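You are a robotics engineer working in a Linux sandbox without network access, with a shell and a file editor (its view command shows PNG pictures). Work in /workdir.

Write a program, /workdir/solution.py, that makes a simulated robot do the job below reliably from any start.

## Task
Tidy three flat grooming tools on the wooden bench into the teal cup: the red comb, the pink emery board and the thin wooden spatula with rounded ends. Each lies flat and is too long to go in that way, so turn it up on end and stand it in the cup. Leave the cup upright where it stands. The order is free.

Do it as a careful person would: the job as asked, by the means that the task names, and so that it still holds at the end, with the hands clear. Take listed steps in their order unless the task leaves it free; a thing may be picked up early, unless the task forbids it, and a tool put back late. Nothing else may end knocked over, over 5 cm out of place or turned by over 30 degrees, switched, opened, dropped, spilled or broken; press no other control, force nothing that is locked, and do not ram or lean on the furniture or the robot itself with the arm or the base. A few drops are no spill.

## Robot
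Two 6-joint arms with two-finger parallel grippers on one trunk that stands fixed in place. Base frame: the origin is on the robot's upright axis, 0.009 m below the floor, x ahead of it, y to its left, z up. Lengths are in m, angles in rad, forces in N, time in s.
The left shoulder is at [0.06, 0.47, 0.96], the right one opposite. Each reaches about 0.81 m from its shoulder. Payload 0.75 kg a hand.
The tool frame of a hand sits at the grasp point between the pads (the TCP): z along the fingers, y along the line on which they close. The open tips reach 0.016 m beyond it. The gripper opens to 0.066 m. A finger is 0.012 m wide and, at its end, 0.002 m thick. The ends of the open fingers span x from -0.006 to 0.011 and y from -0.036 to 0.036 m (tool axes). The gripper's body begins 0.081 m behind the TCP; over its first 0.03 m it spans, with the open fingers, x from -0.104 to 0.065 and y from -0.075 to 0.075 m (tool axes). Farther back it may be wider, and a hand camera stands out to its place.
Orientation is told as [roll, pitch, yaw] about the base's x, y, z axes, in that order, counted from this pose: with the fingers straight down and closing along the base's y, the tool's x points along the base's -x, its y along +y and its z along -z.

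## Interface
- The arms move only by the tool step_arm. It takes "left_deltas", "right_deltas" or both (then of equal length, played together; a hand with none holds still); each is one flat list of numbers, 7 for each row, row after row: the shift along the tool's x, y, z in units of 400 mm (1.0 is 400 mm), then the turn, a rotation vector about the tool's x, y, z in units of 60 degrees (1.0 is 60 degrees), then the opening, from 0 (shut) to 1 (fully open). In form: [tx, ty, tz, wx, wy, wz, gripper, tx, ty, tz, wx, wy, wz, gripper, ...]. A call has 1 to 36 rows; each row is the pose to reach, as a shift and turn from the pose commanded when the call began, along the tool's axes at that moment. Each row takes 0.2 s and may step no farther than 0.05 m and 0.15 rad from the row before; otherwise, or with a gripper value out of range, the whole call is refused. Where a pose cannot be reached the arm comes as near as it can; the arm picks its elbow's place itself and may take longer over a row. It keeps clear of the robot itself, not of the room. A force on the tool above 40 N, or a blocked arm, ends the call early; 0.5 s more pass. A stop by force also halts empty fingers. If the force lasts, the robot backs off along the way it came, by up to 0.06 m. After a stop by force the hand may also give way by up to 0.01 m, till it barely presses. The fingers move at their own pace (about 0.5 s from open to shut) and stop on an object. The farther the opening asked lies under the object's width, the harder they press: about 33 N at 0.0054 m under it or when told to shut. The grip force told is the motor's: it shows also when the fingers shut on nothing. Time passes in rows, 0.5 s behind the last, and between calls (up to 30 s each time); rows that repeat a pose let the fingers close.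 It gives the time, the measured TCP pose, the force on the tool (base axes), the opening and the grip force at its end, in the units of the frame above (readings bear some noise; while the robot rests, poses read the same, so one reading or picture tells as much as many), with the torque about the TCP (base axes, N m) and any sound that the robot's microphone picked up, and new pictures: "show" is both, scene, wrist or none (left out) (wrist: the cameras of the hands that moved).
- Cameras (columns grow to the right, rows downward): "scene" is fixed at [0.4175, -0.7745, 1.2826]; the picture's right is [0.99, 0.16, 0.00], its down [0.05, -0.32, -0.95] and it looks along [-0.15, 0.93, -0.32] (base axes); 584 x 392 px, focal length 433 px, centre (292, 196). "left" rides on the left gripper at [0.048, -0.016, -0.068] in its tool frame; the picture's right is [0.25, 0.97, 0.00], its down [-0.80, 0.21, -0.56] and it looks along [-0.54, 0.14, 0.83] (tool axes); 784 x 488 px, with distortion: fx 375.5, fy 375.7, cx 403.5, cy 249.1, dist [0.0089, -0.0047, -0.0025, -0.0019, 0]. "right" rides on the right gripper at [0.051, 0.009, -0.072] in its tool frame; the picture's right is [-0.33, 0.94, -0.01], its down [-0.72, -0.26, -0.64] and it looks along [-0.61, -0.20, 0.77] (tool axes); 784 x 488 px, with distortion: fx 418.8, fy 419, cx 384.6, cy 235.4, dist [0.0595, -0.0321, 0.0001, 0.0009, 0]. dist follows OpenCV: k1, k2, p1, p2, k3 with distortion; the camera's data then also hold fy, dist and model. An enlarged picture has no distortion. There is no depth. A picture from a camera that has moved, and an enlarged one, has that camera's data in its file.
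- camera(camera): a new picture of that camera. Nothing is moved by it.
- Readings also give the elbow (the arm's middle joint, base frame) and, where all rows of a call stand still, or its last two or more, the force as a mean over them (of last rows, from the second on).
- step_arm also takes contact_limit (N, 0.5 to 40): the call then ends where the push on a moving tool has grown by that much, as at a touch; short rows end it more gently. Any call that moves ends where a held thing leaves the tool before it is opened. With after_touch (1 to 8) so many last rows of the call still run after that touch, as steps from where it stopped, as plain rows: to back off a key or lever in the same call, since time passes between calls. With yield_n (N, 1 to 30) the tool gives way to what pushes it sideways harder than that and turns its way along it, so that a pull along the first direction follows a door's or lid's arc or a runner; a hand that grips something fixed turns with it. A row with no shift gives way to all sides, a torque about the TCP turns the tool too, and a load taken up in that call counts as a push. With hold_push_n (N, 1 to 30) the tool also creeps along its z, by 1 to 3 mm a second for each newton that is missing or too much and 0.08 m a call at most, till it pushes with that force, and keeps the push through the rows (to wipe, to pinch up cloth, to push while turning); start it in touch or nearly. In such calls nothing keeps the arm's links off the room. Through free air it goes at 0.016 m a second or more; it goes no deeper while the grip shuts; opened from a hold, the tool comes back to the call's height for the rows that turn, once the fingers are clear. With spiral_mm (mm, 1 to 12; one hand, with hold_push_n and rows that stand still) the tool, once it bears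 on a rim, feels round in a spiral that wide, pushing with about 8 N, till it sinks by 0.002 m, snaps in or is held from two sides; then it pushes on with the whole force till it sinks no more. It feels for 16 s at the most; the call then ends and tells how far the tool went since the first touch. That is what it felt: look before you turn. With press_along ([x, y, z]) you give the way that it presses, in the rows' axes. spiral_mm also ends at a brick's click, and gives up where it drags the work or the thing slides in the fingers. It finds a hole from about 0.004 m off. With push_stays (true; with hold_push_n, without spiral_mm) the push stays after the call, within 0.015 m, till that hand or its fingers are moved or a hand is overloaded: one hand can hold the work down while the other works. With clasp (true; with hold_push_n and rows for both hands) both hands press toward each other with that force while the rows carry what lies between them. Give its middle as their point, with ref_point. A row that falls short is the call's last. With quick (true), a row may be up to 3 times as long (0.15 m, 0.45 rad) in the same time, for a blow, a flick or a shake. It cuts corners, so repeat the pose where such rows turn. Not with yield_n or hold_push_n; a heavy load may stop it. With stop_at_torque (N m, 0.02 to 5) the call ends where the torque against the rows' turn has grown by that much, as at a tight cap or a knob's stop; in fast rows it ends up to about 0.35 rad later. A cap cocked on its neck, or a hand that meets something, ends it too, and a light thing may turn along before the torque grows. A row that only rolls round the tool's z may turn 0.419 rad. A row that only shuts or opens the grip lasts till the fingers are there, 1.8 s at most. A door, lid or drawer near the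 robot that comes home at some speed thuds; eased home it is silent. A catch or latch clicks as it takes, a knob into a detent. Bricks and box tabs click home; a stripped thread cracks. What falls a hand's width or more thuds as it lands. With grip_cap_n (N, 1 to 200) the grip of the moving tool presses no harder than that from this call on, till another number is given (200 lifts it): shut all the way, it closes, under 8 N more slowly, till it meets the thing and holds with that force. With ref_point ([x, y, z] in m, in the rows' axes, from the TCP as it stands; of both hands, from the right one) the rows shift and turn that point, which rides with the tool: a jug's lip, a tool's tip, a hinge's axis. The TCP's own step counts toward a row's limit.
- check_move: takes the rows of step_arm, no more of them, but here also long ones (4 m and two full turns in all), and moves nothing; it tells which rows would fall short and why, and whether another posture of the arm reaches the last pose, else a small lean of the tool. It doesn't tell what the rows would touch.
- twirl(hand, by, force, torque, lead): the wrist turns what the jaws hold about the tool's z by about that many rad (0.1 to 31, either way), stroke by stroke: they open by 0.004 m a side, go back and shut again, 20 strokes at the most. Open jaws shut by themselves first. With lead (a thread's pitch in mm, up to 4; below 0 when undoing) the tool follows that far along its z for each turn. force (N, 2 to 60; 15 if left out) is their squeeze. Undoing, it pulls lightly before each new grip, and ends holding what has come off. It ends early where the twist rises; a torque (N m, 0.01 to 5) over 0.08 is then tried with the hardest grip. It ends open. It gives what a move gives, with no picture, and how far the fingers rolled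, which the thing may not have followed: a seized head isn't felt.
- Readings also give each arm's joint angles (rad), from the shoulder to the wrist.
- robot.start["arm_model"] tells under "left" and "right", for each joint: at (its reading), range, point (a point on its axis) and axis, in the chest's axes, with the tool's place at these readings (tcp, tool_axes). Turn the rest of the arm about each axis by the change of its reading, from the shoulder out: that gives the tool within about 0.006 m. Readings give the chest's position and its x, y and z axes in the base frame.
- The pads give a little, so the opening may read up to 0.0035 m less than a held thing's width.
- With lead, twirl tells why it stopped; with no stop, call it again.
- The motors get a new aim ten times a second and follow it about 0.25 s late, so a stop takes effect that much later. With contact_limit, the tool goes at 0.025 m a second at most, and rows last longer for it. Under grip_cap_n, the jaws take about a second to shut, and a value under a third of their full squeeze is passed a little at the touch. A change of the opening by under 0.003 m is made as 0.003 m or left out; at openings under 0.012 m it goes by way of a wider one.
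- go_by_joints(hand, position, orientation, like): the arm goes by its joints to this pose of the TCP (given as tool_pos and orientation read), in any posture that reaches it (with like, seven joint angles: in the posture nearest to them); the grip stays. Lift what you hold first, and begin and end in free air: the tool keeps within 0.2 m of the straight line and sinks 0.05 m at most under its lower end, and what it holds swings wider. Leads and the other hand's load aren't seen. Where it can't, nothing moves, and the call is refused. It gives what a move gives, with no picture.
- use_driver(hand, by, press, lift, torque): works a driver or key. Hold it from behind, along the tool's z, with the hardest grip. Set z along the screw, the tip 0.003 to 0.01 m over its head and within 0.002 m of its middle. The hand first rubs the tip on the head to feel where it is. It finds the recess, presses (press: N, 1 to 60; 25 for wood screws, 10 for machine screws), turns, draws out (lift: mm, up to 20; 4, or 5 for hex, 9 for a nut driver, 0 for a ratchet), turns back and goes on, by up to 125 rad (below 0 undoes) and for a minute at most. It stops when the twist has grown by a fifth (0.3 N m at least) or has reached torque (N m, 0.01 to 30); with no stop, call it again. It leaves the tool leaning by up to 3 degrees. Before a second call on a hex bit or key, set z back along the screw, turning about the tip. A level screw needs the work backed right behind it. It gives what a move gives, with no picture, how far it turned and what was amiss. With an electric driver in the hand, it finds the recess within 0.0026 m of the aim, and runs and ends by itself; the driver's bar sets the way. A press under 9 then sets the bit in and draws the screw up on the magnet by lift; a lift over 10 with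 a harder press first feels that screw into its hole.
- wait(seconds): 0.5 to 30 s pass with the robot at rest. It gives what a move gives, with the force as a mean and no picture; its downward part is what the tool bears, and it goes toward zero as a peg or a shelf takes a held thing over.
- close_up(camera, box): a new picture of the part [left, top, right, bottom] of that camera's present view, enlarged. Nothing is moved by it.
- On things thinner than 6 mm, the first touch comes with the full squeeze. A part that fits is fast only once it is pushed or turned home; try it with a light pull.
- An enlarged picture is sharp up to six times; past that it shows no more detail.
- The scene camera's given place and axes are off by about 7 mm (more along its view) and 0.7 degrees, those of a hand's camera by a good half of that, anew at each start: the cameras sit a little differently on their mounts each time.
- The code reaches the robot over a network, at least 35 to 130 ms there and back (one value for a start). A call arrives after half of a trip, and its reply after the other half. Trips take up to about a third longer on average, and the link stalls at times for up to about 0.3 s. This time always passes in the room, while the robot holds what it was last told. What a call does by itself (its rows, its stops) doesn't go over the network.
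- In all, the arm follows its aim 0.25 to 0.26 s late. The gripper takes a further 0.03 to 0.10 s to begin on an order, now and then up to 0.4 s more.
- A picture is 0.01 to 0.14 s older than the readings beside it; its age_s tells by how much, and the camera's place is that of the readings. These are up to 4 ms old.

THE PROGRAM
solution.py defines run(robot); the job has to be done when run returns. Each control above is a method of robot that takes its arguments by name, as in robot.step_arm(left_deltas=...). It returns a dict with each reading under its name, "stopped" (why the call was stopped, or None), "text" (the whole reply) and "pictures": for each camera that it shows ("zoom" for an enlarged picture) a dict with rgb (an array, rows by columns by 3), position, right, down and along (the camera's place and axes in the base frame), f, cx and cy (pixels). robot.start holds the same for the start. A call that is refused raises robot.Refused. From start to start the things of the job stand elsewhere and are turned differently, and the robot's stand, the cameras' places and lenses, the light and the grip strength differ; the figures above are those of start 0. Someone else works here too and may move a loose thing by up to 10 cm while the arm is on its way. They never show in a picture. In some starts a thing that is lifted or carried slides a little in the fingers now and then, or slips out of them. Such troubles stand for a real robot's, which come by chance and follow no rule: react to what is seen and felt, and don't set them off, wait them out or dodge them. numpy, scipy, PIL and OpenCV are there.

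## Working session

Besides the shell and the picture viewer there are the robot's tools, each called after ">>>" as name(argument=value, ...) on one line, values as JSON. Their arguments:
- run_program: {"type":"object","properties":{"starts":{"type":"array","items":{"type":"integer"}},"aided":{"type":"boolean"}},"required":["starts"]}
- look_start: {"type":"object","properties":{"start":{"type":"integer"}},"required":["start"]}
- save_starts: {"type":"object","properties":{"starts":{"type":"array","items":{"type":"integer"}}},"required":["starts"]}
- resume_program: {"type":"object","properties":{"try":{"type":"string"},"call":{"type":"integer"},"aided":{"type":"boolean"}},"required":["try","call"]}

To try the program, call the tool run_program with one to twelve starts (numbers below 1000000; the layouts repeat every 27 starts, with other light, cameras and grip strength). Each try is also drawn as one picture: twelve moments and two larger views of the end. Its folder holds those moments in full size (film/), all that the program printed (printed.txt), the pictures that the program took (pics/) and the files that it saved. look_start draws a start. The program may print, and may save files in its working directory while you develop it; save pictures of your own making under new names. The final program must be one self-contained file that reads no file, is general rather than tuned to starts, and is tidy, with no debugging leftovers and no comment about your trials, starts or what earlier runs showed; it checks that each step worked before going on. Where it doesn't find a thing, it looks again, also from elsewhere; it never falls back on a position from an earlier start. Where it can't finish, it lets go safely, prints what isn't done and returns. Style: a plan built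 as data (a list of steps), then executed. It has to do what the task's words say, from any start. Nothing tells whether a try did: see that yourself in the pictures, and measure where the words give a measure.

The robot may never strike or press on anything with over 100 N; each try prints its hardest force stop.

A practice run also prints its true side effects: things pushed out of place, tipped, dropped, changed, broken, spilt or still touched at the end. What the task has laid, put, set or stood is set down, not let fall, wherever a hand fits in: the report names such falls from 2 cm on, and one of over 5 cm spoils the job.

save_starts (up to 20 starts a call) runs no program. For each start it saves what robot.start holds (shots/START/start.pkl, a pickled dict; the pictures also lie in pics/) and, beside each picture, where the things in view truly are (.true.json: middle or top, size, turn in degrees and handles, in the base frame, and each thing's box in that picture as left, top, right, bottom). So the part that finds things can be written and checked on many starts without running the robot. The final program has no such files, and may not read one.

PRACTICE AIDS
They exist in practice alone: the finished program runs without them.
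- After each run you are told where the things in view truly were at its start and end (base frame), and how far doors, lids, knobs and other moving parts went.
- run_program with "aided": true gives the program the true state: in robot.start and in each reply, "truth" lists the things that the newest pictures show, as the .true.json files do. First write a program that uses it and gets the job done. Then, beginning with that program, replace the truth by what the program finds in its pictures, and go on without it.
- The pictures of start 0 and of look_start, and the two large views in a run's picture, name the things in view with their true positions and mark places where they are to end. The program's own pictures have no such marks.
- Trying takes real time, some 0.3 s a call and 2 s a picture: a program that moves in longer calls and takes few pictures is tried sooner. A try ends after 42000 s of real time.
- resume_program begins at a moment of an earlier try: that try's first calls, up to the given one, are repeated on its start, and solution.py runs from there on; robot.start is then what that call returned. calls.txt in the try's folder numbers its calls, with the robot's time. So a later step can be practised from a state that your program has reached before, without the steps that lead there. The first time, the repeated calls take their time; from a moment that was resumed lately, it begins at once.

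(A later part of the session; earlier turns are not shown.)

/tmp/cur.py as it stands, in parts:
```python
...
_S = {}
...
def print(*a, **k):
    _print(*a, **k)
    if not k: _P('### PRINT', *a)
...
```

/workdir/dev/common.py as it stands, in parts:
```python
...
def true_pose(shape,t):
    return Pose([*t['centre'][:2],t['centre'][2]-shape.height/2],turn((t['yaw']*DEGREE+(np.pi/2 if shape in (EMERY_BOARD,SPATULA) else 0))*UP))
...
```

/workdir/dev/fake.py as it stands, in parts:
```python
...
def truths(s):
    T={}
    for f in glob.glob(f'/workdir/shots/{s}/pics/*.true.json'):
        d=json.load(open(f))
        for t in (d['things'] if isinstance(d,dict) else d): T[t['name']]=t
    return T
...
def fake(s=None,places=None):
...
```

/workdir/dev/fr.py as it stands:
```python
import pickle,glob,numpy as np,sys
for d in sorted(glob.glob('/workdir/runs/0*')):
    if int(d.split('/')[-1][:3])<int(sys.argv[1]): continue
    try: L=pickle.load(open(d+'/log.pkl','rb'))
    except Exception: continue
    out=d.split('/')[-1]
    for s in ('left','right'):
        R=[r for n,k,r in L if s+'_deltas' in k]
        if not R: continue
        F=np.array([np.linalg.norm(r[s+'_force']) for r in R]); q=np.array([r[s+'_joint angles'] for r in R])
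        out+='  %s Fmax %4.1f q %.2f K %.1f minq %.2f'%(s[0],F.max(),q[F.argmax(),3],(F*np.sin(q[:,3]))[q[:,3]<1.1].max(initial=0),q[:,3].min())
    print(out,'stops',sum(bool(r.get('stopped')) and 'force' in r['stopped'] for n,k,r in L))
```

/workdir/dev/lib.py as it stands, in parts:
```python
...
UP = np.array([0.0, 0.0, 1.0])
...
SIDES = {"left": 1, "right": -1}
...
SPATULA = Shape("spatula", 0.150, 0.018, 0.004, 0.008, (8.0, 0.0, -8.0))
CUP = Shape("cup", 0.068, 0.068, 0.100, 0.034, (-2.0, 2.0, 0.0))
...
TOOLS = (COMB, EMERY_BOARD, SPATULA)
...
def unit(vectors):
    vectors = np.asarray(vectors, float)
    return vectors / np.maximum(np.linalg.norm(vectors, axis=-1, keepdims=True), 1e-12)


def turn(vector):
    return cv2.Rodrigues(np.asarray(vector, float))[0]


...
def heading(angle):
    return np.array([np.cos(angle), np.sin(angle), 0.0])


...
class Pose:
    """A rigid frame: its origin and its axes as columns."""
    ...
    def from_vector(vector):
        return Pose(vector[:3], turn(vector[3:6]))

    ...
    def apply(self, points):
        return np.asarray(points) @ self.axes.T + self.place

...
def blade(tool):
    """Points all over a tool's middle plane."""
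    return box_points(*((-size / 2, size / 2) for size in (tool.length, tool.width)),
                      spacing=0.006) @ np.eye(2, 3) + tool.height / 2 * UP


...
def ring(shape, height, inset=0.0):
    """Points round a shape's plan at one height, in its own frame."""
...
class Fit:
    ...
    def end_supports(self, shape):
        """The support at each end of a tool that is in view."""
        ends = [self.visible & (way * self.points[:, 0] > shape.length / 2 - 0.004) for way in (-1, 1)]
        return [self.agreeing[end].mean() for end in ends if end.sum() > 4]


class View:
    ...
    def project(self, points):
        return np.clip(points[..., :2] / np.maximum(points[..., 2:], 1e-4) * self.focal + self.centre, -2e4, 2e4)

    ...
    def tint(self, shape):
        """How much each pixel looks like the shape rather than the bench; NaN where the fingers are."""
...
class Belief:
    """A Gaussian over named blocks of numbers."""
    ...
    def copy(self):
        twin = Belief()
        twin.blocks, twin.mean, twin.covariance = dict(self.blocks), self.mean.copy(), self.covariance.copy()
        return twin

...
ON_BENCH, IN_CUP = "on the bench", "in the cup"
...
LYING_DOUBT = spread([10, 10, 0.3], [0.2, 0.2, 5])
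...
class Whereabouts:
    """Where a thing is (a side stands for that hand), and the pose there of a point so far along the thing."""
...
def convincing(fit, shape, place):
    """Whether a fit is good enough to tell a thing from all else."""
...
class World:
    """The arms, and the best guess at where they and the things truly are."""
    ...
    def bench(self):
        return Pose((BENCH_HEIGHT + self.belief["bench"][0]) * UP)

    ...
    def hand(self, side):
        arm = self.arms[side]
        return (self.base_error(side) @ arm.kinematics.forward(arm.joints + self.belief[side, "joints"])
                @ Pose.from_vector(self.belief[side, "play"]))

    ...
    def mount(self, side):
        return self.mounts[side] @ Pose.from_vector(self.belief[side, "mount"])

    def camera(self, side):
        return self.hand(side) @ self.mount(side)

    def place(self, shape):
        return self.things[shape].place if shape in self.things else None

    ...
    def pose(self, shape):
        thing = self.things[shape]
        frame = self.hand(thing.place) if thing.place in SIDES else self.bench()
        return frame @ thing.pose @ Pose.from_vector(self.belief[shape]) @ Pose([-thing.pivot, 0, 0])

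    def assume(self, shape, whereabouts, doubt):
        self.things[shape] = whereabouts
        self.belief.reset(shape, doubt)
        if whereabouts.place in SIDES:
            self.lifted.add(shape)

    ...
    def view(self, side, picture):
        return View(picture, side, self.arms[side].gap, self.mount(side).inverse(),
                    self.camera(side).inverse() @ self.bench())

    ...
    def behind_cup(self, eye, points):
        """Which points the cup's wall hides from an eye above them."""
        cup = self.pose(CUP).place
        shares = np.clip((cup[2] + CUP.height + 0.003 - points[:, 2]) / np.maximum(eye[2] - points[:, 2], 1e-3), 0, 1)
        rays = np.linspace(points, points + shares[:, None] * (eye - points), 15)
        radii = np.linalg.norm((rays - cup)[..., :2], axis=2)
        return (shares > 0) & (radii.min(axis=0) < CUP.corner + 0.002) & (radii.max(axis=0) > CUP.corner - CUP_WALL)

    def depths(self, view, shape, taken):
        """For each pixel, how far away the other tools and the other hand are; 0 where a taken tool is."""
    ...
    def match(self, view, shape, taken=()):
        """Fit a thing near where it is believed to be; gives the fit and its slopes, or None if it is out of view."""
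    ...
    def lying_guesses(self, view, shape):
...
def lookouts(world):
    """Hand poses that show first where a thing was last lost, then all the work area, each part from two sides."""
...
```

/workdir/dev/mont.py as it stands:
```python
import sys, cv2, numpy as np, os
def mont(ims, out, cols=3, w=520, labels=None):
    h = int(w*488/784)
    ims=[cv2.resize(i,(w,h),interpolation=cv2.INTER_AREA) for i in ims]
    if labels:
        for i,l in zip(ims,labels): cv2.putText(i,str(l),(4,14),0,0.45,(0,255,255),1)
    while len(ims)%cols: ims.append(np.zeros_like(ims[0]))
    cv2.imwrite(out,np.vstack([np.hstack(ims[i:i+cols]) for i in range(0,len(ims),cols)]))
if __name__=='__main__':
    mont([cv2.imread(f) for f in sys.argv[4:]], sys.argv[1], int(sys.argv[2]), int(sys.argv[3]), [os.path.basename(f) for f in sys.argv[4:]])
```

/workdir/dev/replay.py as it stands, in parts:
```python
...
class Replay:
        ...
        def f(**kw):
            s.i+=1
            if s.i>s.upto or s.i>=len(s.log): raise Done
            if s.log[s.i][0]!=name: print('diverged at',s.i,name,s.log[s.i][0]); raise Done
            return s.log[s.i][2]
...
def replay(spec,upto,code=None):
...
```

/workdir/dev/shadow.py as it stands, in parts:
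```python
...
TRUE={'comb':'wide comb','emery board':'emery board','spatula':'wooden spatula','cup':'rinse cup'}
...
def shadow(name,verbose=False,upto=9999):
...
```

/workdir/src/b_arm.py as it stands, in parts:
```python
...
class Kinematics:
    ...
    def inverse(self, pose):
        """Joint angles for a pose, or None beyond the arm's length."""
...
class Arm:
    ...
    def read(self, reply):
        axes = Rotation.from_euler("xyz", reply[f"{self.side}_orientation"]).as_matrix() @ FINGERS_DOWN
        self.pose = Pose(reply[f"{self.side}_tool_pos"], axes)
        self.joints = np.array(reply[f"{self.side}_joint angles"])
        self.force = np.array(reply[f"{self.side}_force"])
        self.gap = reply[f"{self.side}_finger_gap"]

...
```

```bash
cd /workdir && cat > dev/stops.py <<'E'
import pickle, numpy as np,sys,glob
np.set_printoptions(precision=3,suppress=True,linewidth=200)
for spec in sys.argv[1:]:
    a=spec.split('.'); run=glob.glob('/workdir/runs/%03d_start%s'%(int(a[0]),a[1]))[0]
    L=pickle.load(open(run+'/log.pkl','rb'))
    for k,(n,kw,r) in enumerate(L):
        if r.get('stopped'):
            s='left' if 'left_deltas' in kw or kw.get('hand')=='left' else 'right'
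            print(spec,r['stopped'][:90])
            for i in range(k-4,k+2):
                n,kw,r=L[i]
                if s+'_force' in r and n!='camera': print('  ',i,n,len(kw.get(s+'_deltas',[]))//7,r['time_s'],np.array(r[s+'_tool_pos']),r[s+'_force'],r[s+'_finger_gap'],np.array(r[s+'_joint angles'])[[0,1,3,4,5,6]])
E
python3 dev/stops.py 18.83 18.89; python3 dev/fr.py 18
```

```text
18.83 stopped in row 1 (right hand): the force on the tool passed its limit at 41 N (the reading
   126 step_arm 2 179.1 [ 0.348 -0.311  0.871] [2.4, 0.2, 6.6] 0.0418 [ 0.222  0.065  2.271  0.681  0.812 -1.765]
   127 step_arm 2 180.1 [ 0.349 -0.311  0.87 ] [2.9, -1.4, 11.8] 0.0418 [ 0.222  0.068  2.272  0.688  0.808 -1.773]
   128 step_arm 2 181.1 [ 0.349 -0.311  0.87 ] [1.2, -1.7, 14.6] 0.0422 [ 0.22   0.068  2.272  0.689  0.806 -1.775]
   130 step_arm 5 182.3 [ 0.35 -0.31  0.87] [1.6, -0.2, -1.6] 0.0195 [ 0.222  0.068  2.276  0.7    0.799 -1.777]
   131 step_arm 5 184.1 [ 0.348 -0.31   0.87 ] [-2.3, 2.3, 0.6] 0.0304 [ 0.22   0.068  2.276  0.7    0.808 -1.78 ]
18.89 stopped in row 8 (right hand): the force on the tool passed its limit at 40 N (the reading
   97 step_arm 2 151.2 [0.366 0.044 1.131] [-7.2, -34.8, -4.2] 0.0168 [ 1.367  0.972  0.555 -1.765  1.639 -1.597]
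   98 step_arm 2 152.2 [0.366 0.045 1.132] [-6.6, -34.8, -4.3] 0.0168 [ 1.368  0.986  0.529 -1.773  1.639 -1.609]
   101 step_arm 8 155.9 [0.39  0.038 1.082] [0.5, 2.7, 0.4] 0.0168 [ 1.33   0.953  0.606 -1.538  1.607 -1.539]
   102 step_arm 6 157.7 [0.364 0.041 1.145] [-5.2, -30.5, -3.7] 0.0168 [ 1.367  0.967  0.524 -1.777  1.644 -1.609]
18.89 stopped in row 1 (right hand): the force on the tool passed its limit at 46 N (the reading
   155 step_arm 2 242.4 [ 0.252 -0.279  0.876] [2.7, 0.9, 8.7] 0.042 [ 0.698 -0.251  2.559  0.241  0.518 -0.637]
   156 step_arm 2 243.5 [ 0.252 -0.279  0.874] [1.3, -0.3, 11.9] 0.042 [ 0.698 -0.244  2.562  0.246  0.506 -0.642]
   157 step_arm 2 244.5 [ 0.252 -0.279  0.874] [-0.6, -7.8, 24.3] 0.0414 [ 0.698 -0.244  2.564  0.244  0.501 -0.639]
   159 step_arm 5 245.9 [ 0.252 -0.278  0.874] [0.2, -0.5, 3.0] 0.0168 [ 0.696 -0.244  2.566  0.257  0.497 -0.651]
   160 step_arm 5 247.8 [ 0.252 -0.278  0.874] [0.6, 2.2, 0.6] 0.0294 [ 0.696 -0.244  2.566  0.258  0.497 -0.651]
18.89 stopped in row 7 (right hand): the force on the tool passed its limit at 40 N (the reading
   203 step_arm 5 304.9 [0.401 0.033 1.067] [1.6, 7.6, -2.0] 0.0168 [ 1.309  1.03   0.532 -1.574  1.639 -1.499]
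   205 step_arm 2 306.4 [0.397 0.035 1.065] [-6.7, -34.5, -1.6] 0.0168 [ 1.316  1.059  0.497 -1.604  1.656 -1.522]
   206 step_arm 10 308.4 [0.412 0.029 1.029] [0.8, 0.1, -0.6] 0.0168 [ 1.288  1.037  0.579 -1.478  1.621 -1.456]
   207 step_arm 5 310.0 [0.395 0.033 1.077] [-3.4, -17.8, -0.7] 0.0168 [ 1.319  1.04   0.499 -1.607  1.662 -1.522]
018_start82  l Fmax 27.1 q 1.07 K 23.7 minq 1.05  r Fmax 31.8 q 0.78 K 22.4 minq 0.77 stops 0
018_start83  l Fmax 29.5 q 0.82 K 21.6 minq 0.79  r Fmax 28.3 q 0.84 K 21.3 minq 0.84 stops 1
018_start85  l Fmax 34.6 q 0.68 K 26.2 minq 0.68  r Fmax 35.0 q 0.79 K 25.5 minq 0.64 stops 0
018_start89  l Fmax 23.8 q 0.91 K 19.7 minq 0.91  r Fmax 40.0 q 0.50 K 25.1 minq 0.48 stops 3
018_start94  l Fmax 31.7 q 0.70 K 22.3 minq 0.67  r Fmax 33.0 q 0.87 K 25.2 minq 0.71 stops 0
018_start95  l Fmax 32.0 q 0.79 K 24.1 minq 0.73  r Fmax 26.8 q 0.93 K 21.8 minq 0.83 stops 0
```

```bash
cd /workdir && python3 dev/show.py 18.85 2 6 133 135 167
```

```text
(no output)
```

View /workdir/pics/a.png

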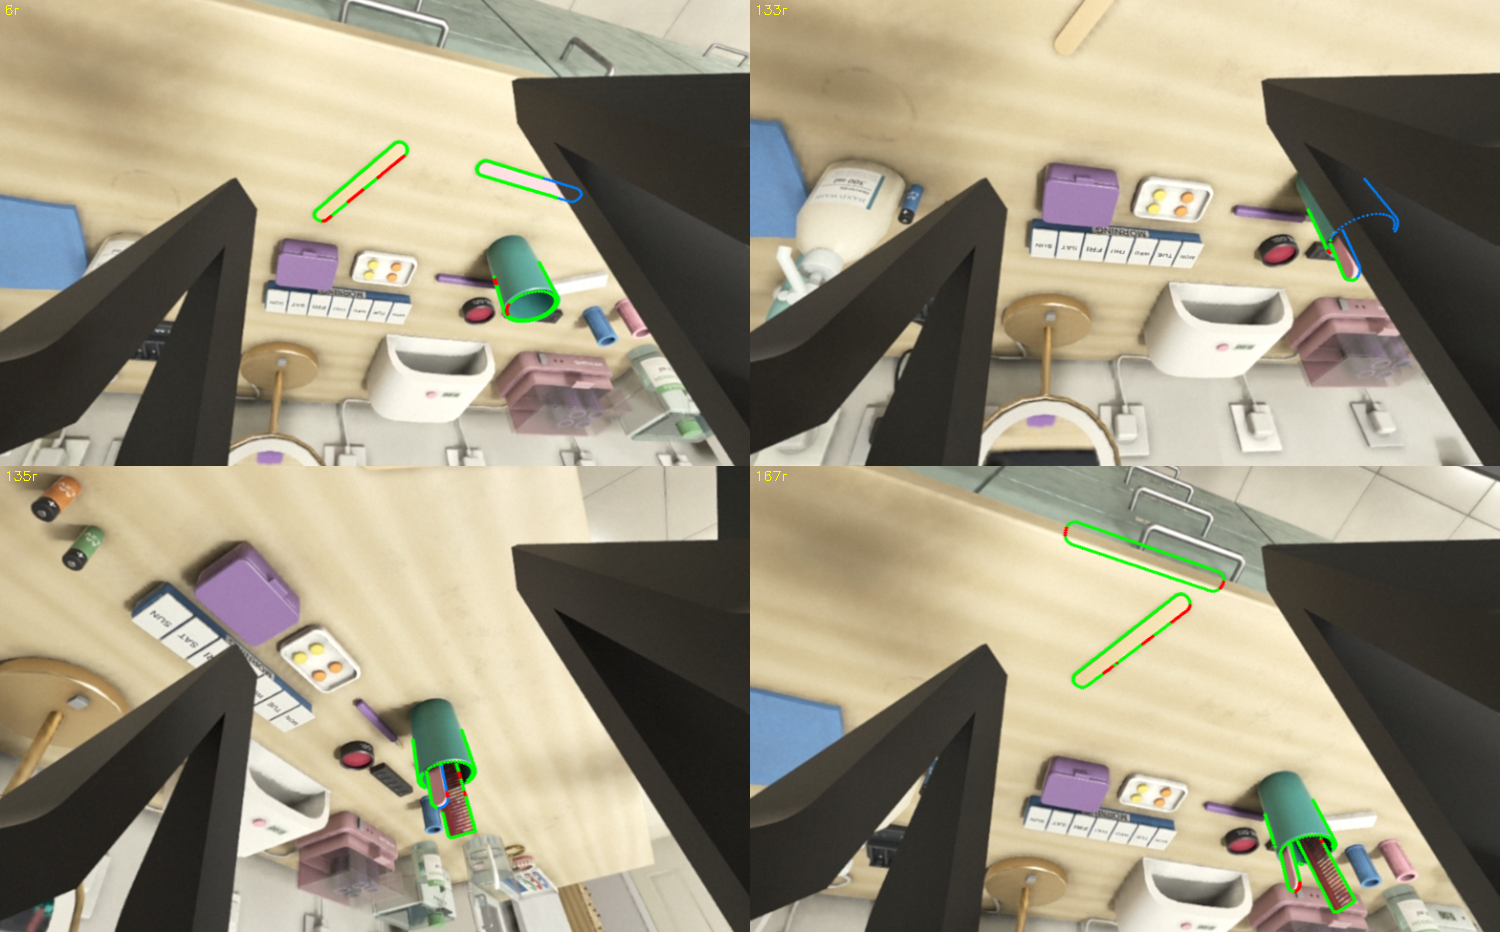

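```bash
cd /workdir/dev && cat > t10.py <<'E'
from replay import *
import sys
from mont import mont
np.set_printoptions(precision=2,suppress=True,linewidth=200)
ims=[];labs=[]
for c in sys.argv[2:]:
    m,j=replay(sys.argv[1],int(c))
    w=j.world; v=w.bare_views[-1][0]
    t=v.tint(m.SPATULA)
    P=[f for f in m._S['fits'][(int(c),v.side)] if f[4]=='spatula']
    P=min(P,key=lambda f:abs(f[5]-0.77))[0]
    x,y=P.mean(0).astype(int); sl=np.s_[max(y-75,0):y+75,x-100:x+100]
    rgb=np.clip(np.exp(v.colour)*np.array([200,190,160]),0,255).astype(np.uint8)[...,::-1]
    g=lambda a,lo,hi:cv2.cvtColor(np.uint8(np.clip((np.nan_to_num(a)-lo)/(hi-lo),0,1)*255),cv2.COLOR_GRAY2BGR)
    for im,l in ((rgb,'rgb'),(g(t,-1,1.5),'R-B'),(g(v.colour[...,0]-v.colour[...,1],-0.04,0.08),'R-G'),(g(v.colour[...,1],-0.3,0.15),'G')):
        ims.append(cv2.resize(im[sl],None,fx=2,fy=2,interpolation=cv2.INTER_NEAREST));labs.append(c+l)
mont(ims,'/workdir/pics/a.png',4,380,labs)
E
python3 t10.py 18.85 6 167 | grep -v Setback
```

```text
(no output)
```

View /workdir/pics/a.png

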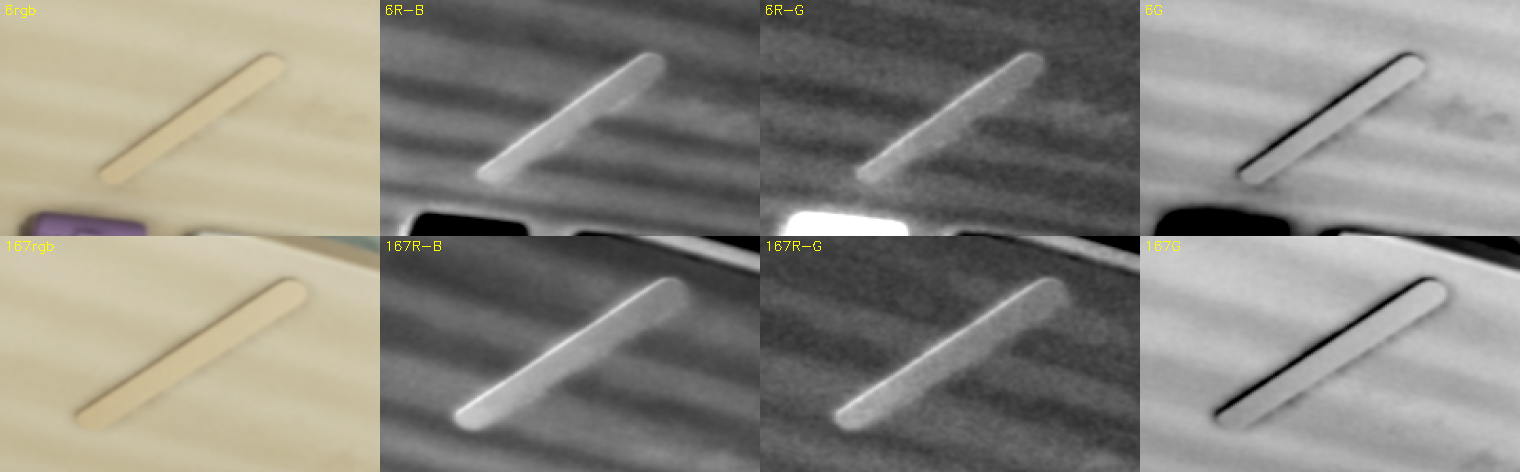

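>>> save_starts(starts=[108,109,110,111,112,113,114,115,116,117,118,119,120,121,122,123,135,136,137,138])

```text
shots/108: start.pkl, pics/000_scene.true.json, pics/000_right.true.json, pics/000_left.true.json
shots/109: start.pkl, pics/000_scene.true.json, pics/000_right.true.json, pics/000_left.true.json
shots/110: start.pkl, pics/000_scene.true.json, pics/000_right.true.json, pics/000_left.true.json
shots/111: start.pkl, pics/000_scene.true.json, pics/000_right.true.json, pics/000_left.true.json
shots/112: start.pkl, pics/000_scene.true.json, pics/000_right.true.json, pics/000_left.true.json
shots/113: start.pkl, pics/000_scene.true.json, pics/000_right.true.json, pics/000_left.true.json
shots/114: start.pkl, pics/000_scene.true.json, pics/000_right.true.json, pics/000_left.true.json
shots/115: start.pkl, pics/000_scene.true.json, pics/000_right.true.json, pics/000_left.true.json
shots/116: start.pkl, pics/000_scene.true.json, pics/000_right.true.json, pics/000_left.true.json
shots/117: start.pkl, pics/000_scene.true.json, pics/000_right.true.json, pics/000_left.true.json
shots/118: start.pkl, pics/000_scene.true.json, pics/000_right.true.json, pics/000_left.true.json
shots/119: start.pkl, pics/000_scene.true.json, pics/000_right.true.json, pics/000_left.true.json
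shots/120: start.pkl, pics/000_scene.true.json, pics/000_right.true.json, pics/000_left.true.json
shots/121: start.pkl, pics/000_scene.true.json, pics/000_right.true.json, pics/000_left.true.json
shots/122: start.pkl, pics/000_scene.true.json, pics/000_right.true.json, pics/000_left.true.json
shots/123: start.pkl, pics/000_scene.true.json, pics/000_right.true.json, pics/000_left.true.json
shots/135: start.pkl, pics/000_scene.true.json, pics/000_right.true.json, pics/000_left.true.json
shots/136: start.pkl, pics/000_scene.true.json, pics/000_right.true.json, pics/000_left.true.json
shots/137: start.pkl, pics/000_scene.true.json, pics/000_right.true.json, pics/000_left.true.json
shots/138: start.pkl, pics/000_scene.true.json, pics/000_right.true.json, pics/000_left.true.json
```

```bash
cd /workdir; ls dev; ls shots | tr '\n' ' '; ls shots/0 shots/0/pics; python3 -c "
import json;d=json.load(open('shots/0/pics/000_right.true.json'));print(str(d)[:600])"; nproc
```

```text
an1.py
base.py
colstat.py
common.py
dbg.py
e1.py
e2.py
e3.py
ed.py
errs.py
ev
fake.py
feat.py
feels.py
fr.py
lib.py
lm.py
low.py
mont.py
ov.py
pnp.py
pnp0.py
r1.py
rec.py
replay.py
shadow.py
show.py
stops.py
t1.py
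t10.py
t11.py
t2.py
t3.py
t4.py
t5.py
t6.py
t7.py
t8.py
t9.py
tr.py
v1.py
v2.py
v3.py
v4.py
w1.py
weak.py
x_cup.py
x_drop.py
x_hand.py
x_skew.py
0 1 10 108 109 11 110 111 112 113 114 115 116 117 118 119 12 120 121 122 123 13 135 136 137 138 14 15 2 3 4 5 6 7 8 9 shots/0:
pics
start.pkl

shots/0/pics:
000_left.json
000_left.png
000_left.true.json
000_right.json
000_right.png
000_right.true.json
000_scene.json
000_scene.png
000_scene.true.json
{'time_s': 0.0, 'things': [{'name': 'wide comb', 'centre': [0.514, 0.154, 0.871], 'size': [0.16, 0.033, 0.005], 'yaw': 154.0, 'tilt': 0, 'foot_top_z': [0.869, 0.874]}, {'name': 'rinse cup', 'centre': [0.384, 0.017, 0.919], 'size': [0.072, 0.068, 0.1], 'yaw': 29.0, 'tilt': 0, 'foot_top_z': [0.869, 0.969], 'box': [578, 7, 755, 76]}, {'name': 'emery board', 'centre': [0.485, -0.176, 0.871], 'size': [0.018, 0.15, 0.005], 'yaw': 175.0, 'tilt': 0, 'foot_top_z': [0.869, 0.874], 'box': [358, 194, 498, 238]}, {'name': 'wooden spatula', 'centre': [0.354, -0.221, 0.871], 'size': [0.018, 0.15, 0.004], 'ya
2
```

>>> save_starts(starts=[139,140,141,142,143,144,145,146,147,148,149,150,162,163,164,165,166,167,168,169])

```text
shots/139: start.pkl, pics/000_scene.true.json, pics/000_right.true.json, pics/000_left.true.json
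shots/140: start.pkl, pics/000_scene.true.json, pics/000_right.true.json, pics/000_left.true.json
shots/141: start.pkl, pics/000_scene.true.json, pics/000_right.true.json, pics/000_left.true.json
shots/142: start.pkl, pics/000_scene.true.json, pics/000_right.true.json, pics/000_left.true.json
shots/143: start.pkl, pics/000_scene.true.json, pics/000_right.true.json, pics/000_left.true.json
shots/144: start.pkl, pics/000_scene.true.json, pics/000_right.true.json, pics/000_left.true.json
shots/145: start.pkl, pics/000_scene.true.json, pics/000_right.true.json, pics/000_left.true.json
shots/146: start.pkl, pics/000_scene.true.json, pics/000_right.true.json, pics/000_left.true.json
shots/147: start.pkl, pics/000_scene.true.json, pics/000_right.true.json, pics/000_left.true.json
shots/148: start.pkl, pics/000_scene.true.json, pics/000_right.true.json, pics/000_left.true.json
shots/149: start.pkl, pics/000_scene.true.json, pics/000_right.true.json, pics/000_left.true.json
shots/150: start.pkl, pics/000_scene.true.json, pics/000_right.true.json, pics/000_left.true.json
shots/162: start.pkl, pics/000_scene.true.json, pics/000_right.true.json, pics/000_left.true.json
shots/163: start.pkl, pics/000_scene.true.json, pics/000_right.true.json, pics/000_left.true.json
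shots/164: start.pkl, pics/000_scene.true.json, pics/000_right.true.json, pics/000_left.true.json
shots/165: start.pkl, pics/000_scene.true.json, pics/000_right.true.json, pics/000_left.true.json
shots/166: start.pkl, pics/000_scene.true.json, pics/000_right.true.json, pics/000_left.true.json
shots/167: start.pkl, pics/000_scene.true.json, pics/000_right.true.json, pics/000_left.true.json
shots/168: start.pkl, pics/000_scene.true.json, pics/000_right.true.json, pics/000_left.true.json
shots/169: start.pkl, pics/000_scene.true.json, pics/000_right.true.json, pics/000_left.true.json
```

```bash
cd /workdir/dev; cat rec.py shadow.py weak.py t4.py fake.py | cut -c1-260; ls ev
```

```text
"""record the estimation events of runs"""
import sys,glob,os,pickle,importlib.util,io,contextlib
from replay import Replay,Done
runs=[r for r in sorted(glob.glob('/workdir/runs/*')) if int(r[14:17])>=9 and int(r[14:17]) not in (11,13,15) and os.path.exists(r+'/log.pkl')]
for run in runs[int(sys.argv[1])::2]:
    out='/workdir/dev/ev/'+run.split('/')[-1]+'.pkl'
    if os.path.exists(out): continue
    sp=importlib.util.spec_from_file_location('sol',run+'/solution.py'); m=importlib.util.module_from_spec(sp); sys.modules['sol']=m; sp.loader.exec_module(m)
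    os.makedirs('/tmp/rp'+sys.argv[1],exist_ok=True); os.chdir('/tmp/rp'+sys.argv[1])
    R=Replay(run,99999); E=[]; D={'d':0,'step':''}
    def hook(cls,name,rec):
        f=getattr(cls,name)
        def g(self,*a,**k):
            D['d']+=1
            try: return f(self,*a,**k)
            finally:
                D['d']-=1
                if D['d']==0 and rec: E.append((R.i,D['step'],name,*rec(*a)))
        setattr(cls,name,g)
    hook(m.World,'__init__',None)
    hook(m.World,'look',lambda s,p=None:(s,)); hook(m.World,'note_touch',lambda s:(s,)); hook(m.World,'lose',lambda s:(s.name,))
    hook(m.Belief,'loosen',lambda s,v:(s.name,v))
    hook(m.World,'assume',lambda s,w,d:(s.name,w.place,w.pose.place,w.pose.axes,d))
    for n in m.FETCH+m.STAND+('clear_hands','lay_down','back_out'): m._wrap(m.Job,n,before=lambda j,t=None,n=n:D.update(step=n))
    if hasattr(m,'_jolt'):
        P=m._P
        def _P(*a):
            if a[0]=='INJECT cup': raise Done
            P(*a)
        m._P=_P
    try:
        with contextlib.redirect_stdout(io.StringIO()): m.run(R)
    except Done: pass
    print(run,len(E),R.i,len(R.log),flush=True); pickle.dump(E,open(out,'wb'))
"""estimation-only replay with the present lib"""
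import sys,glob,pickle,os
os.environ['OMP_NUM_THREADS']='1'
import lib
from lib import *
from replay import Replay
cv2.setNumThreads(1)
np.set_printoptions(precision=1,suppress=True,linewidth=200)
TRUE={'comb':'wide comb','emery board':'emery board','spatula':'wooden spatula','cup':'rinse cup'}
SH={s.name:s for s in (CUP,*TOOLS)}
def shadow(name,verbose=False,upto=9999):
    log=Replay('/workdir/runs/'+name,0).log; E=pickle.load(open('/workdir/dev/ev/'+name+'.pkl','rb'))
    class R: start=log[0][2]
    w=World(R); at=0; T={}; rows=[]; fits=[]; notes=[]; F={}
    match=w.match; track=w.track; mode={'t':False}
    def m(view,shape,*a):
        r=match(view,shape,*a); f=r[0]
        if f is not None and f.count>=25:
            p=w.camera(view.side).inverse()@w.pose(shape)@Pose(axes=np.eye(3)*w.scale(shape))
            F.setdefault((at,view.side),[]).append((view.project(p.apply(varied(f.points,f.change)[0])),f.visible,f.agreeing,'t' if mode['t'] else 's',shape.name,f.support))
            if mode['t']:
                fits.append((at,shape.name,w.place(shape),view.side,f.count,f.support,f.surprise)); notes.append('%s n%d s%.2f u%.1f'%(shape.name[:2],f.count,f.support,f.surprise))
        return r
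    def t(*a):
        mode['t']=True; r=track(*a); mode['t']=False; return r
    w.match=m; w.track=t
    for i,step,ev,*a in E:
        if i>upto: break
        for k in range(at,i+1):
            r=log[k][2]
            for arm in w.arms.values():
                if log[k][0]!='camera' and (arm.side+'_deltas' in log[k][1] or log[k][1].get('hand')==arm.side): arm.read(r)
        at=i
        if ev=='look':
            r=log[i][2]; new={t['name']:t for t in r.get('truth',[])}; T.update(new); notes.clear()
            seen=w.look(a[0],r['pictures'][a[0]]); e=''
            for s in TOOLS:
                if w.place(s) in SIDES and TRUE[s.name] in new and w.place(CUP) and 'rinse cup' in T:
                    d=1000*(w.pose(s).apply([0,0,s.height/2])-w.pose(CUP).apply([0,0,.05])-(np.array(T[TRUE[s.name]]['centre'])-T['rinse cup']['centre']))
                    e=str(d); rows.append((i,step,s.name,a[0]!=w.place(s),s in seen,*d))
            if verbose: print(i,step,a[0][0],[s.name[:2] for s in seen],' | '.join(notes),e)
        elif ev=='note_touch': w.note_touch(a[0])
        elif ev=='lose': w.lose(SH[a[0]])
        elif ev=='loosen':
            if SH[a[0]] in w.things: w.belief.loosen(SH[a[0]],a[1])
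        elif ev=='assume':
            s=SH[a[0]]; place=a[1]
            if place in SIDES:
                h=w.hand(place); along=-s.length/2+.023
                if s in w.things:
                    p=w.pose(s); along=(p.inverse()@h).apply(FINGER_CORNER)[0]*np.sign(p.axes[:,1]@h.axes[:,1])
                lean=angle_about(h.axes[:,1],h.axes[:,2],-UP)
                w.assume(s,Whereabouts(place,Pose(FINGER_CORNER,leaning(0,lean).T),along),a[4])
            elif place==IN_CUP:
                if s in w.things: w.assume(s,Whereabouts(IN_CUP,w.bench().inverse()@w.pose(s)@Pose([s.length/2,0,0]),s.length/2),a[4])
            else: w.assume(s,Whereabouts(ON_BENCH,Pose(a[2],a[3])),a[4])
    if verbose: pickle.dump(F,open('/tmp/fits.pkl','wb')); return w
    return name,rows,fits,{k:w.belief[k] for k in w.belief.blocks if isinstance(k,tuple) and k[0] in SIDES},[w.scale(s) for s in (CUP,*TOOLS)]
def every(tag):
    from multiprocessing import Pool
    names=[f.split('/')[-1][:-4] for f in sorted(glob.glob('/workdir/dev/ev/*.pkl'))]
    with Pool(2) as p: res=p.map(shadow,names,1)
    pickle.dump(res,open('/tmp/sh_%s.pkl'%tag,'wb')); report(res)
def report(res):
    L=np.array([r[5:] for x in res for r in x[1] if r[1]=='lower' and r[3]]); h=np.hypot(L[:,0],L[:,1])
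    print('lower n',len(L),'xy',np.percentile(h,[50,90,98,100]),'z',np.percentile(L[:,2],[0,2,50,98,100]),'unseen',sum(not r[4] for x in res for r in x[1] if r[1] in('lower','carry','lift')))
    U=np.array([f[6] for x in res for f in x[2] if f[5]>.85 and f[4]>80]); print('surprise n',len(U),np.percentile(U,[50,90,99,100]),(U>4).sum(),(U>5).sum())
    print('scales',np.mean([x[4] for x in res],0)*100-100,'z bias',[np.mean([r[7] for x in res for r in x[1] if r[1]=='lower' and r[3] and r[2]==t.name]).round(1) for t in TOOLS],'comb support',np.percentile([f[5]*100 for x in res for f in x[2] if f[1]=='comb'
    for x in res:
        bad=[(f[0],f[1][:2],f[3][0],round(f[6],1)) for f in x[2] if f[5]>.85 and f[4]>80 and f[6]>4]
        e=[(r[0],r[2][:2],round(np.hypot(*r[5:7])),round(r[7])) for r in x[1] if r[1]=='lower' and r[3] and (np.hypot(*r[5:7])>5.5 or abs(r[7])>7)]
        if bad or e: print(x[0],bad,e[:4])
if __name__=='__main__':
    if sys.argv[1][0].isdigit(): shadow(sys.argv[1],True,int(sys.argv[2]))
    else: every(sys.argv[1])
import pickle,numpy as np,sys
res=pickle.load(open('/tmp/sh_%s.pkl'%sys.argv[1],'rb'))
print([(x[0][1:],r[0],r[1],r[2][:2]) for x in res for r in x[1] if r[1] in('lower','carry','lift') and not r[4]])
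for x in res:
    b=[(f[0],f[1][:2],'own' if f[2]==f[3] else f[3][0],int(f[4]),round(float(f[5]),2)) for f in x[2] if (f[2] in('left','right') and f[5]<.75) or (f[1]=='cup' and f[4]>80 and f[5]<.7)]
    if b: print(x[0],b)
from fake import *
np.set_printoptions(precision=2)
def seq(w):
    out=[]; j=Job.__new__(Job); j.world=w; j.failed_grasps=[]; j.shifts=Counter()
    for tool in TOOLS:
        try:
            if j.choose(tool):
                out.append('SHIFT %s i%.3f l%d %s'%(j.grasp.side[0],j.grasp.inset,j.grasp.lean/DEGREE,(j.spot.place-w.pose(tool).place)[:2]))
                w.assume(tool,Whereabouts(ON_BENCH,w.bench().inverse()@j.spot),spread(1,1)); j.choose(tool)
        except Setback: out.append('%s NONE'%tool.name[:2]); continue
        g=j.grasp
        gc=grasp_cost(w,tool,g,w.pose(tool)); st=choose_stand(w,tool,g.side,g.hand_on(tool),None,[]); cup=w.pose(CUP).place
        hands=[st.tool(tool,cup,h)@g.hand_on(tool) for h in STAND_HEIGHTS]
        C=blades(w,IN_CUP)
        tr=nearest(st.tool(tool,cup,CUP_FLOOR).apply(blade(tool)),C); fr=nearest(hands[-1].apply(np.vstack(hand_parts(tool.width+.012))),C)
        out.append('%s %s l%d g%.1f az%d/%d s%d a%d t%.0f f%.0f st%.1f'%(tool.name[:2],g.side[0],round(g.lean/DEGREE),gc,st.azimuth/DEGREE,st.way,round(st.stretch/DEGREE),st.aside*1000,min(tr*1000,99),min(fr*1000,99),path_strain(w,g.side,hands)))
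        w.assume(tool,Whereabouts(IN_CUP,w.bench().inverse()@st.tool(tool,cup,CUP_FLOOR)),spread(1,1))
    return ' | '.join(out)
if __name__=='__main__':
    for s in range(16):
        w,_=fake(s); t=time.time(); print(s,seq(w),'%.0fs'%(time.time()-t))
from common import *
import glob, lib
class R: pass
def truths(s):
    T={}
    for f in glob.glob(f'/workdir/shots/{s}/pics/*.true.json'):
        d=json.load(open(f))
        for t in (d['things'] if isinstance(d,dict) else d): T[t['name']]=t
    return T
_w=None
def fake(s=None,places=None):
    global _w
    if _w is None:
        r=R(); r.start=pickle.load(open('/workdir/shots/0/start.pkl','rb')); _w=World(r); _w.bare=lambda p:np.ones(len(p),bool)
    w=_w; w.things={}
    if places is None:
        T=truths(s); places={}
        for sh in (CUP,)+TOOLS:
            p=true_pose(sh,T[TRUE[sh.name]]); places[sh]=(p.place[0],p.place[1],0 if sh is CUP else bearing(p.axes[:,0]))
    for sh,(x,y,a) in places.items(): w.assume(sh,Whereabouts(ON_BENCH,Pose([x,y,0],turn(a*UP))),spread(1,1))
    return w,places
009_start0.pkl
009_start1.pkl
009_start10.pkl
009_start12.pkl
009_start4.pkl
009_start9.pkl
010_start11.pkl
010_start37.pkl
010_start39.pkl
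010_start5.pkl
010_start6.pkl
010_start8.pkl
012_start13.pkl
012_start14.pkl
012_start15.pkl
012_start30.pkl
012_start35.pkl
012_start38.pkl
014_start27.pkl
014_start32.pkl
014_start33.pkl
016_start54.pkl
016_start59.pkl
```

```bash
cd /workdir/dev; (OMP_NUM_THREADS=1 python3 rec.py 0 & OMP_NUM_THREADS=1 python3 rec.py 1; wait) | tail -12
cat > snap.py <<'E'
"""snapshots of the world after high looks, for search tests"""
import shadow,lib,pickle,glob,os,sys
from lib import *
from common import true_pose,TRUE
from fake import truths
def key(k): return tuple(map(key,k)) if isinstance(k,tuple) else ('#'+k.name if isinstance(k,Shape) else k)
def dump(w,side,pic,ref):
    return dict(side=side,pic=dict(pic,rgb=cv2.imencode('.png',np.ascontiguousarray(pic['rgb']))[1]),blocks={key(k):v for k,v in w.belief.blocks.items()},mean=w.belief.mean.copy(),cov=w.belief.covariance.copy(),
      things={s.name:(t.place,t.pose.place,t.pose.axes,t.pivot) for s,t in w.things.items()},arms={s:(a.joints,a.gap) for s,a in w.arms.items()},mounts={s:(m.place,m.axes) for s,m in w.mounts.items()},ref=ref,front=w.front)
def one(name):
    out='/workdir/dev/snaps/%s.pkl'%name
    if os.path.exists(out): return
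    S=[]
    if name[0]=='s':
        class R: start=pickle.load(open('/workdir/shots/%s/start.pkl'%name[1:],'rb'))
        T=truths(name[1:])
        for side in SIDES:
            w=World(R); S.append(dump(w,side,R.start['pictures'][side],{s.name:(lambda p:(p.place,p.axes))(true_pose(s,T[TRUE[s.name]])) for s in (CUP,*TOOLS) if TRUE[s.name] in T}))
    else:
        look=World.look
        def l(w,side,pic):
            r=look(w,side,pic)
            if w.hand(side).place[2]>w.bench().place[2]+0.06 and side not in map(w.place,TOOLS):
                S.append(dump(w,side,pic,{s.name:(w.pose(s).place,w.pose(s).axes) for s in w.things if w.place(s)==ON_BENCH}))
            return r
        World.look=l; shadow.shadow(name); World.look=look
        K=[]
        for s in S:
            if not any(k['side']==s['side'] and np.allclose(k['arms'][s['side']][0],s['arms'][s['side']][0],atol=0.05) for k in K): K.append(s)
        S=K
    pickle.dump(S,open(out,'wb'))
if __name__=='__main__':
    from multiprocessing import Pool
    os.makedirs('/workdir/dev/snaps',exist_ok=True)
    names=['s'+d for d in os.listdir('/workdir/shots')]+[f.split('/')[-1][:-4] for f in sorted(glob.glob('/workdir/dev/ev/*.pkl'))]
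    with Pool(2) as p: p.map(one,names,1)
E
nohup python3 snap.py > /tmp/snap.out 2>&1 &
```

```text
/workdir/runs/017_start57 85 191 192
/workdir/runs/017_start33 86 196 197
/workdir/runs/017_start58 91 217 218
/workdir/runs/017_start64 100 235 236
/workdir/runs/018_start82 86 200 201
/workdir/runs/017_start66 96 224 225
/workdir/runs/018_start83 86 194 195
/workdir/runs/018_start85 112 277 278
/workdir/runs/018_start89 111 252 253
/workdir/runs/018_start94 81 184 185
/workdir/runs/018_start95 87 191 192
```

```bash
cd /workdir/dev; cat > cover.py <<'E'
"""how soon the lookouts show a whole lying tool"""
from fake import *
w,_=fake(0); start=w.robot.start
V={s:w.view(s,start['pictures'][s]) for s in SIDES}
edge=np.vstack([ring(SPATULA,0.004)[::3],blade(SPATULA)[::4]])
def sees(side,hand,pose):
    cam=hand@w.mount(side); P=pose.apply(edge)
    ok=V[side].read(~V[side].hidden,cam.inverse().apply(P))>0
    ends=[ok[way*edge[:,0]>0.07].mean()>0.4 for way in (1,-1)]
    return all(ends) and ok.mean()>0.7 and unit(cam.place-pose.place)[2]>0.55
rng=np.random.default_rng(0); first=[];total=[];bad=[]
for _ in range(300):
    p=np.array([rng.uniform(0.24,0.56),rng.uniform(-0.3,0.3),0]); q=p+rng.uniform(0.04,0.1)*heading(rng.uniform(0,6.3))
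    if not 0.21<q[0]<0.6: continue
    w.last_loss=w.bench()@Pose(p); pose=w.bench()@Pose(q,turn(rng.uniform(0,3.14)*UP))
    S=[sees(s,h,pose) for s,h in lookouts(w)]
    first.append(np.argmax(S+[True])); total.append(sum(S))
    if sum(S)<3: bad.append(np.round(q[:2],2).tolist())
print(len(S),'first',np.bincount(first),'total',np.bincount(total),bad[:20])
E
python3 cover.py; sleep 420; ls snaps | wc -l; cat /tmp/snap.out
```

```text
25 first [201  35  29   1   2   1   1   2   0   0   0   0   1   0   0   0   0   0   0   0   0   0   0   0   4   3] total [ 7 13 19 13 24 15 20 30 26 36 14 17 17 18 10  1] [[0.31, 0.13], [0.3, -0.29], [0.3, 0.21], [0.29, -0.11], [0.34, -0.18], [0.21, 0.29], [0.23, 0.22], [0.27, -0.29], [0.27, -0.2], [0.29, -0.28], [0.22, 0.27], [0.23, -0.01], [0.28, -0.04], [0.28, -0.16], [0.35, -0.22], [0.28, 0.05], [0.27, -0.29], [0.24, -0.24], [0.24, -0.11], [0.31, -0.14]]
90
```

```bash
cd /workdir/dev; cat > srch.py <<'E'
"""search a forgotten tool in each snapshot and record all the candidates"""
import os; os.environ['OMP_NUM_THREADS']='1'
import lib,pickle,glob,sys
from lib import *
cv2.setNumThreads(1)
SH={s.name:s for s in (CUP,*TOOLS)}
class R: start=pickle.load(open('/workdir/shots/0/start.pkl','rb'))
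W=World(R)
def key(k): return tuple(map(key,k)) if isinstance(k,tuple) else (SH[k[1:]] if k[0]=='#' else k)
def load(s):
    w=W; w.belief=Belief(); w.belief.blocks={key(k):v for k,v in s['blocks'].items()}; w.belief.mean=s['mean'].copy(); w.belief.covariance=s['cov'].copy()
    w.things={SH[n]:Whereabouts(t[0],Pose(t[1],t[2]),t[3]) for n,t in s['things'].items()}
    for k,(j,g) in s['arms'].items(): w.arms[k].joints=j; w.arms[k].gap=g
    w.mounts={k:Pose(*m) for k,m in s['mounts'].items()}
    return w,w.view(s['side'],dict(s['pic'],rgb=cv2.imdecode(s['pic']['rgb'],1)))
def one(job):
    f,names=job; out=[]
    for i,s in enumerate(pickle.load(open(f,'rb'))):
        for name in names:
            shape=SH[name]; w,view=load(s); w.things.pop(shape,None); ref=Pose(*s['ref'][name]) if name in s['ref'] else None; vis=False
            if ref is None and name=='spatula' and '018_start85' in f: ref=Pose([0.42,-0.26,0.862],turn(np.radians(147)*UP))
            if ref is not None:
                cam=w.camera(view.side); big=replace(shape,length=shape.length+.03,width=shape.width+.02)
                vis=(view.read(~view.hidden,cam.inverse().apply(ref.apply(blade(big))))>0).all() and unit(cam.place-ref.place)[2]>0.6
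                if vis and CUP in w.things and shape is not CUP: vis=not w.behind_cup(cam.place,ref.apply(blade(big))).any()
                if vis: vis=(view.read(w.depths(view,shape,()),cam.inverse().apply(ref.apply(blade(shape))))>5).all()
            C=[]
            for pose in w.lying_guesses(view,shape):
                before=w.belief.copy(),dict(w.things); w.assume(shape,Whereabouts(ON_BENCH,pose),LYING_DOUBT)
                fit,_=w.match(view,shape,[t for t in before[1]])
                if fit:
                    p=w.pose(shape)@Pose.from_vector(fit.change)
                    C.append(dict(good=ref is not None and np.linalg.norm((p.place-ref.place)[:2])<0.05,ok=fit.surprise<4.5 and convincing(fit,shape,ON_BENCH),n=fit.count,s=fit.support,u=fit.surprise,e=fit.end_supports(shape),at=p.place,px=view.project(w.camera(view.side).inverse().apply(p.apply(fit.points))),vis=fit.visible,ag=fit.agreeing))
                w.belief,w.things=before
            out.append((f.split('/')[-1][:-4],i,name,vis,C))
    return out
def report(res):
    for name in sorted({r[2] for r in res}):
        V=[r for r in res if r[2]==name and r[3]]; best=[max([c['s'] for c in r[4] if c['good']],default=0) for r in V]
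        miss=[(r[0],r[1],round(float(b),2)) for r,b in zip(V,best) if not any(c['good'] and c['ok'] for c in r[4])]
        print(name,'visible',len(V),'missed',len(miss),'support',np.percentile(best,[1,5,10,25,50]).round(2),miss[:25])
        F=sorted([(round(float(c['s']),2),r[0],r[1],int(c['n']),round(float(min(c['e'])),2),round(c['u'],1),bool(c['ok'])) for r in res if r[2]==name for c in r[4] if not c['good'] and c['n']>100 and len(c['e'])==2 and min(c['e'])>0.45 and c['u']<4.5],reverse=True)
        print('  false',F[:8])
if __name__=='__main__':
    from multiprocessing import Pool
    if len(sys.argv)>3: exec(open(sys.argv[3]).read())
    with Pool(2) as p: res=sum(p.map(one,[(f,sys.argv[2].split(',')) for f in sorted(glob.glob('/workdir/dev/snaps/*.pkl'))],1),[])
    pickle.dump(res,open('/tmp/sr_%s.pkl'%sys.argv[1],'wb')); print(len(res)); report(res)
E
time python3 srch.py base spatula
```

```text
747
spatula visible 114 missed 12 support [0.   0.   0.94 0.99 1.  ] [('009_start10', 3, 0.95), ('010_start6', 3, 0.0), ('012_start30', 3, 0.85), ('018_start85', 1, 0.0), ('018_start85', 3, 0.72), ('018_start85', 21, 0.0), ('018_start85', 26, 0.81), ('018_start85', 29, 0.0), ('018_start85', 35, 0.0), ('018_start85', 39, 0.0), ('s139', 1, 0.0), ('s149', 1, 0.0)]
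  false [(0.63, '018_start89', 3, 107, 0.82, 0.8, False), (0.6, '012_start35', 3, 121, 0.9, 0.8, False), (0.52, 's7', 0, 160, 0.67, 3.2, False), (0.52, 's143', 0, 160, 0.82, 0.7, False), (0.5, '016_start59', 7, 160, 0.55, 2.2, False), (0.47, 's142', 0, 160, 0.67, 2.8, False), (0.45, '012_start38', 17, 147, 0.8, 2.8, False), (0.44, '010_start8', 18, 102, 0.45, 1.3, False)]
real	1m43.773s
user	3m20.851s
sys	0m4.159s
```

```bash
cd /workdir/dev; cat > sv.py <<'E'
from srch import *
from mont import mont
ims=[];labs=[]
g=lambda a,lo,hi:cv2.cvtColor(np.uint8(np.clip((np.nan_to_num(a)-lo)/(hi-lo),0,1)*255),cv2.COLOR_GRAY2BGR)
for a in sys.argv[1:]:
    n,i=a.split(':'); s=pickle.load(open('snaps/%s.pkl'%n,'rb'))[int(i)]; w,v=load(s); c=s['pic']
    rgb=cv2.undistort(cv2.imdecode(c['rgb'],1)[...,::-1],np.array([[c['f'],0,c['cx']],[0,c['fy'],c['cy']],[0,0,1]]),np.array(c['dist'],float))
    ims+=[rgb,g(v.tint(SPATULA),-1,1.5)]; labs+=[a,'']
mont(ims,'/workdir/pics/a.png',4,392,labs)
E
python3 sv.py s139:1 s149:1 010_start6:3 012_start30:3 018_start85:21 018_start85:29 009_start10:3 s0:1
```

```text
(no output)
```

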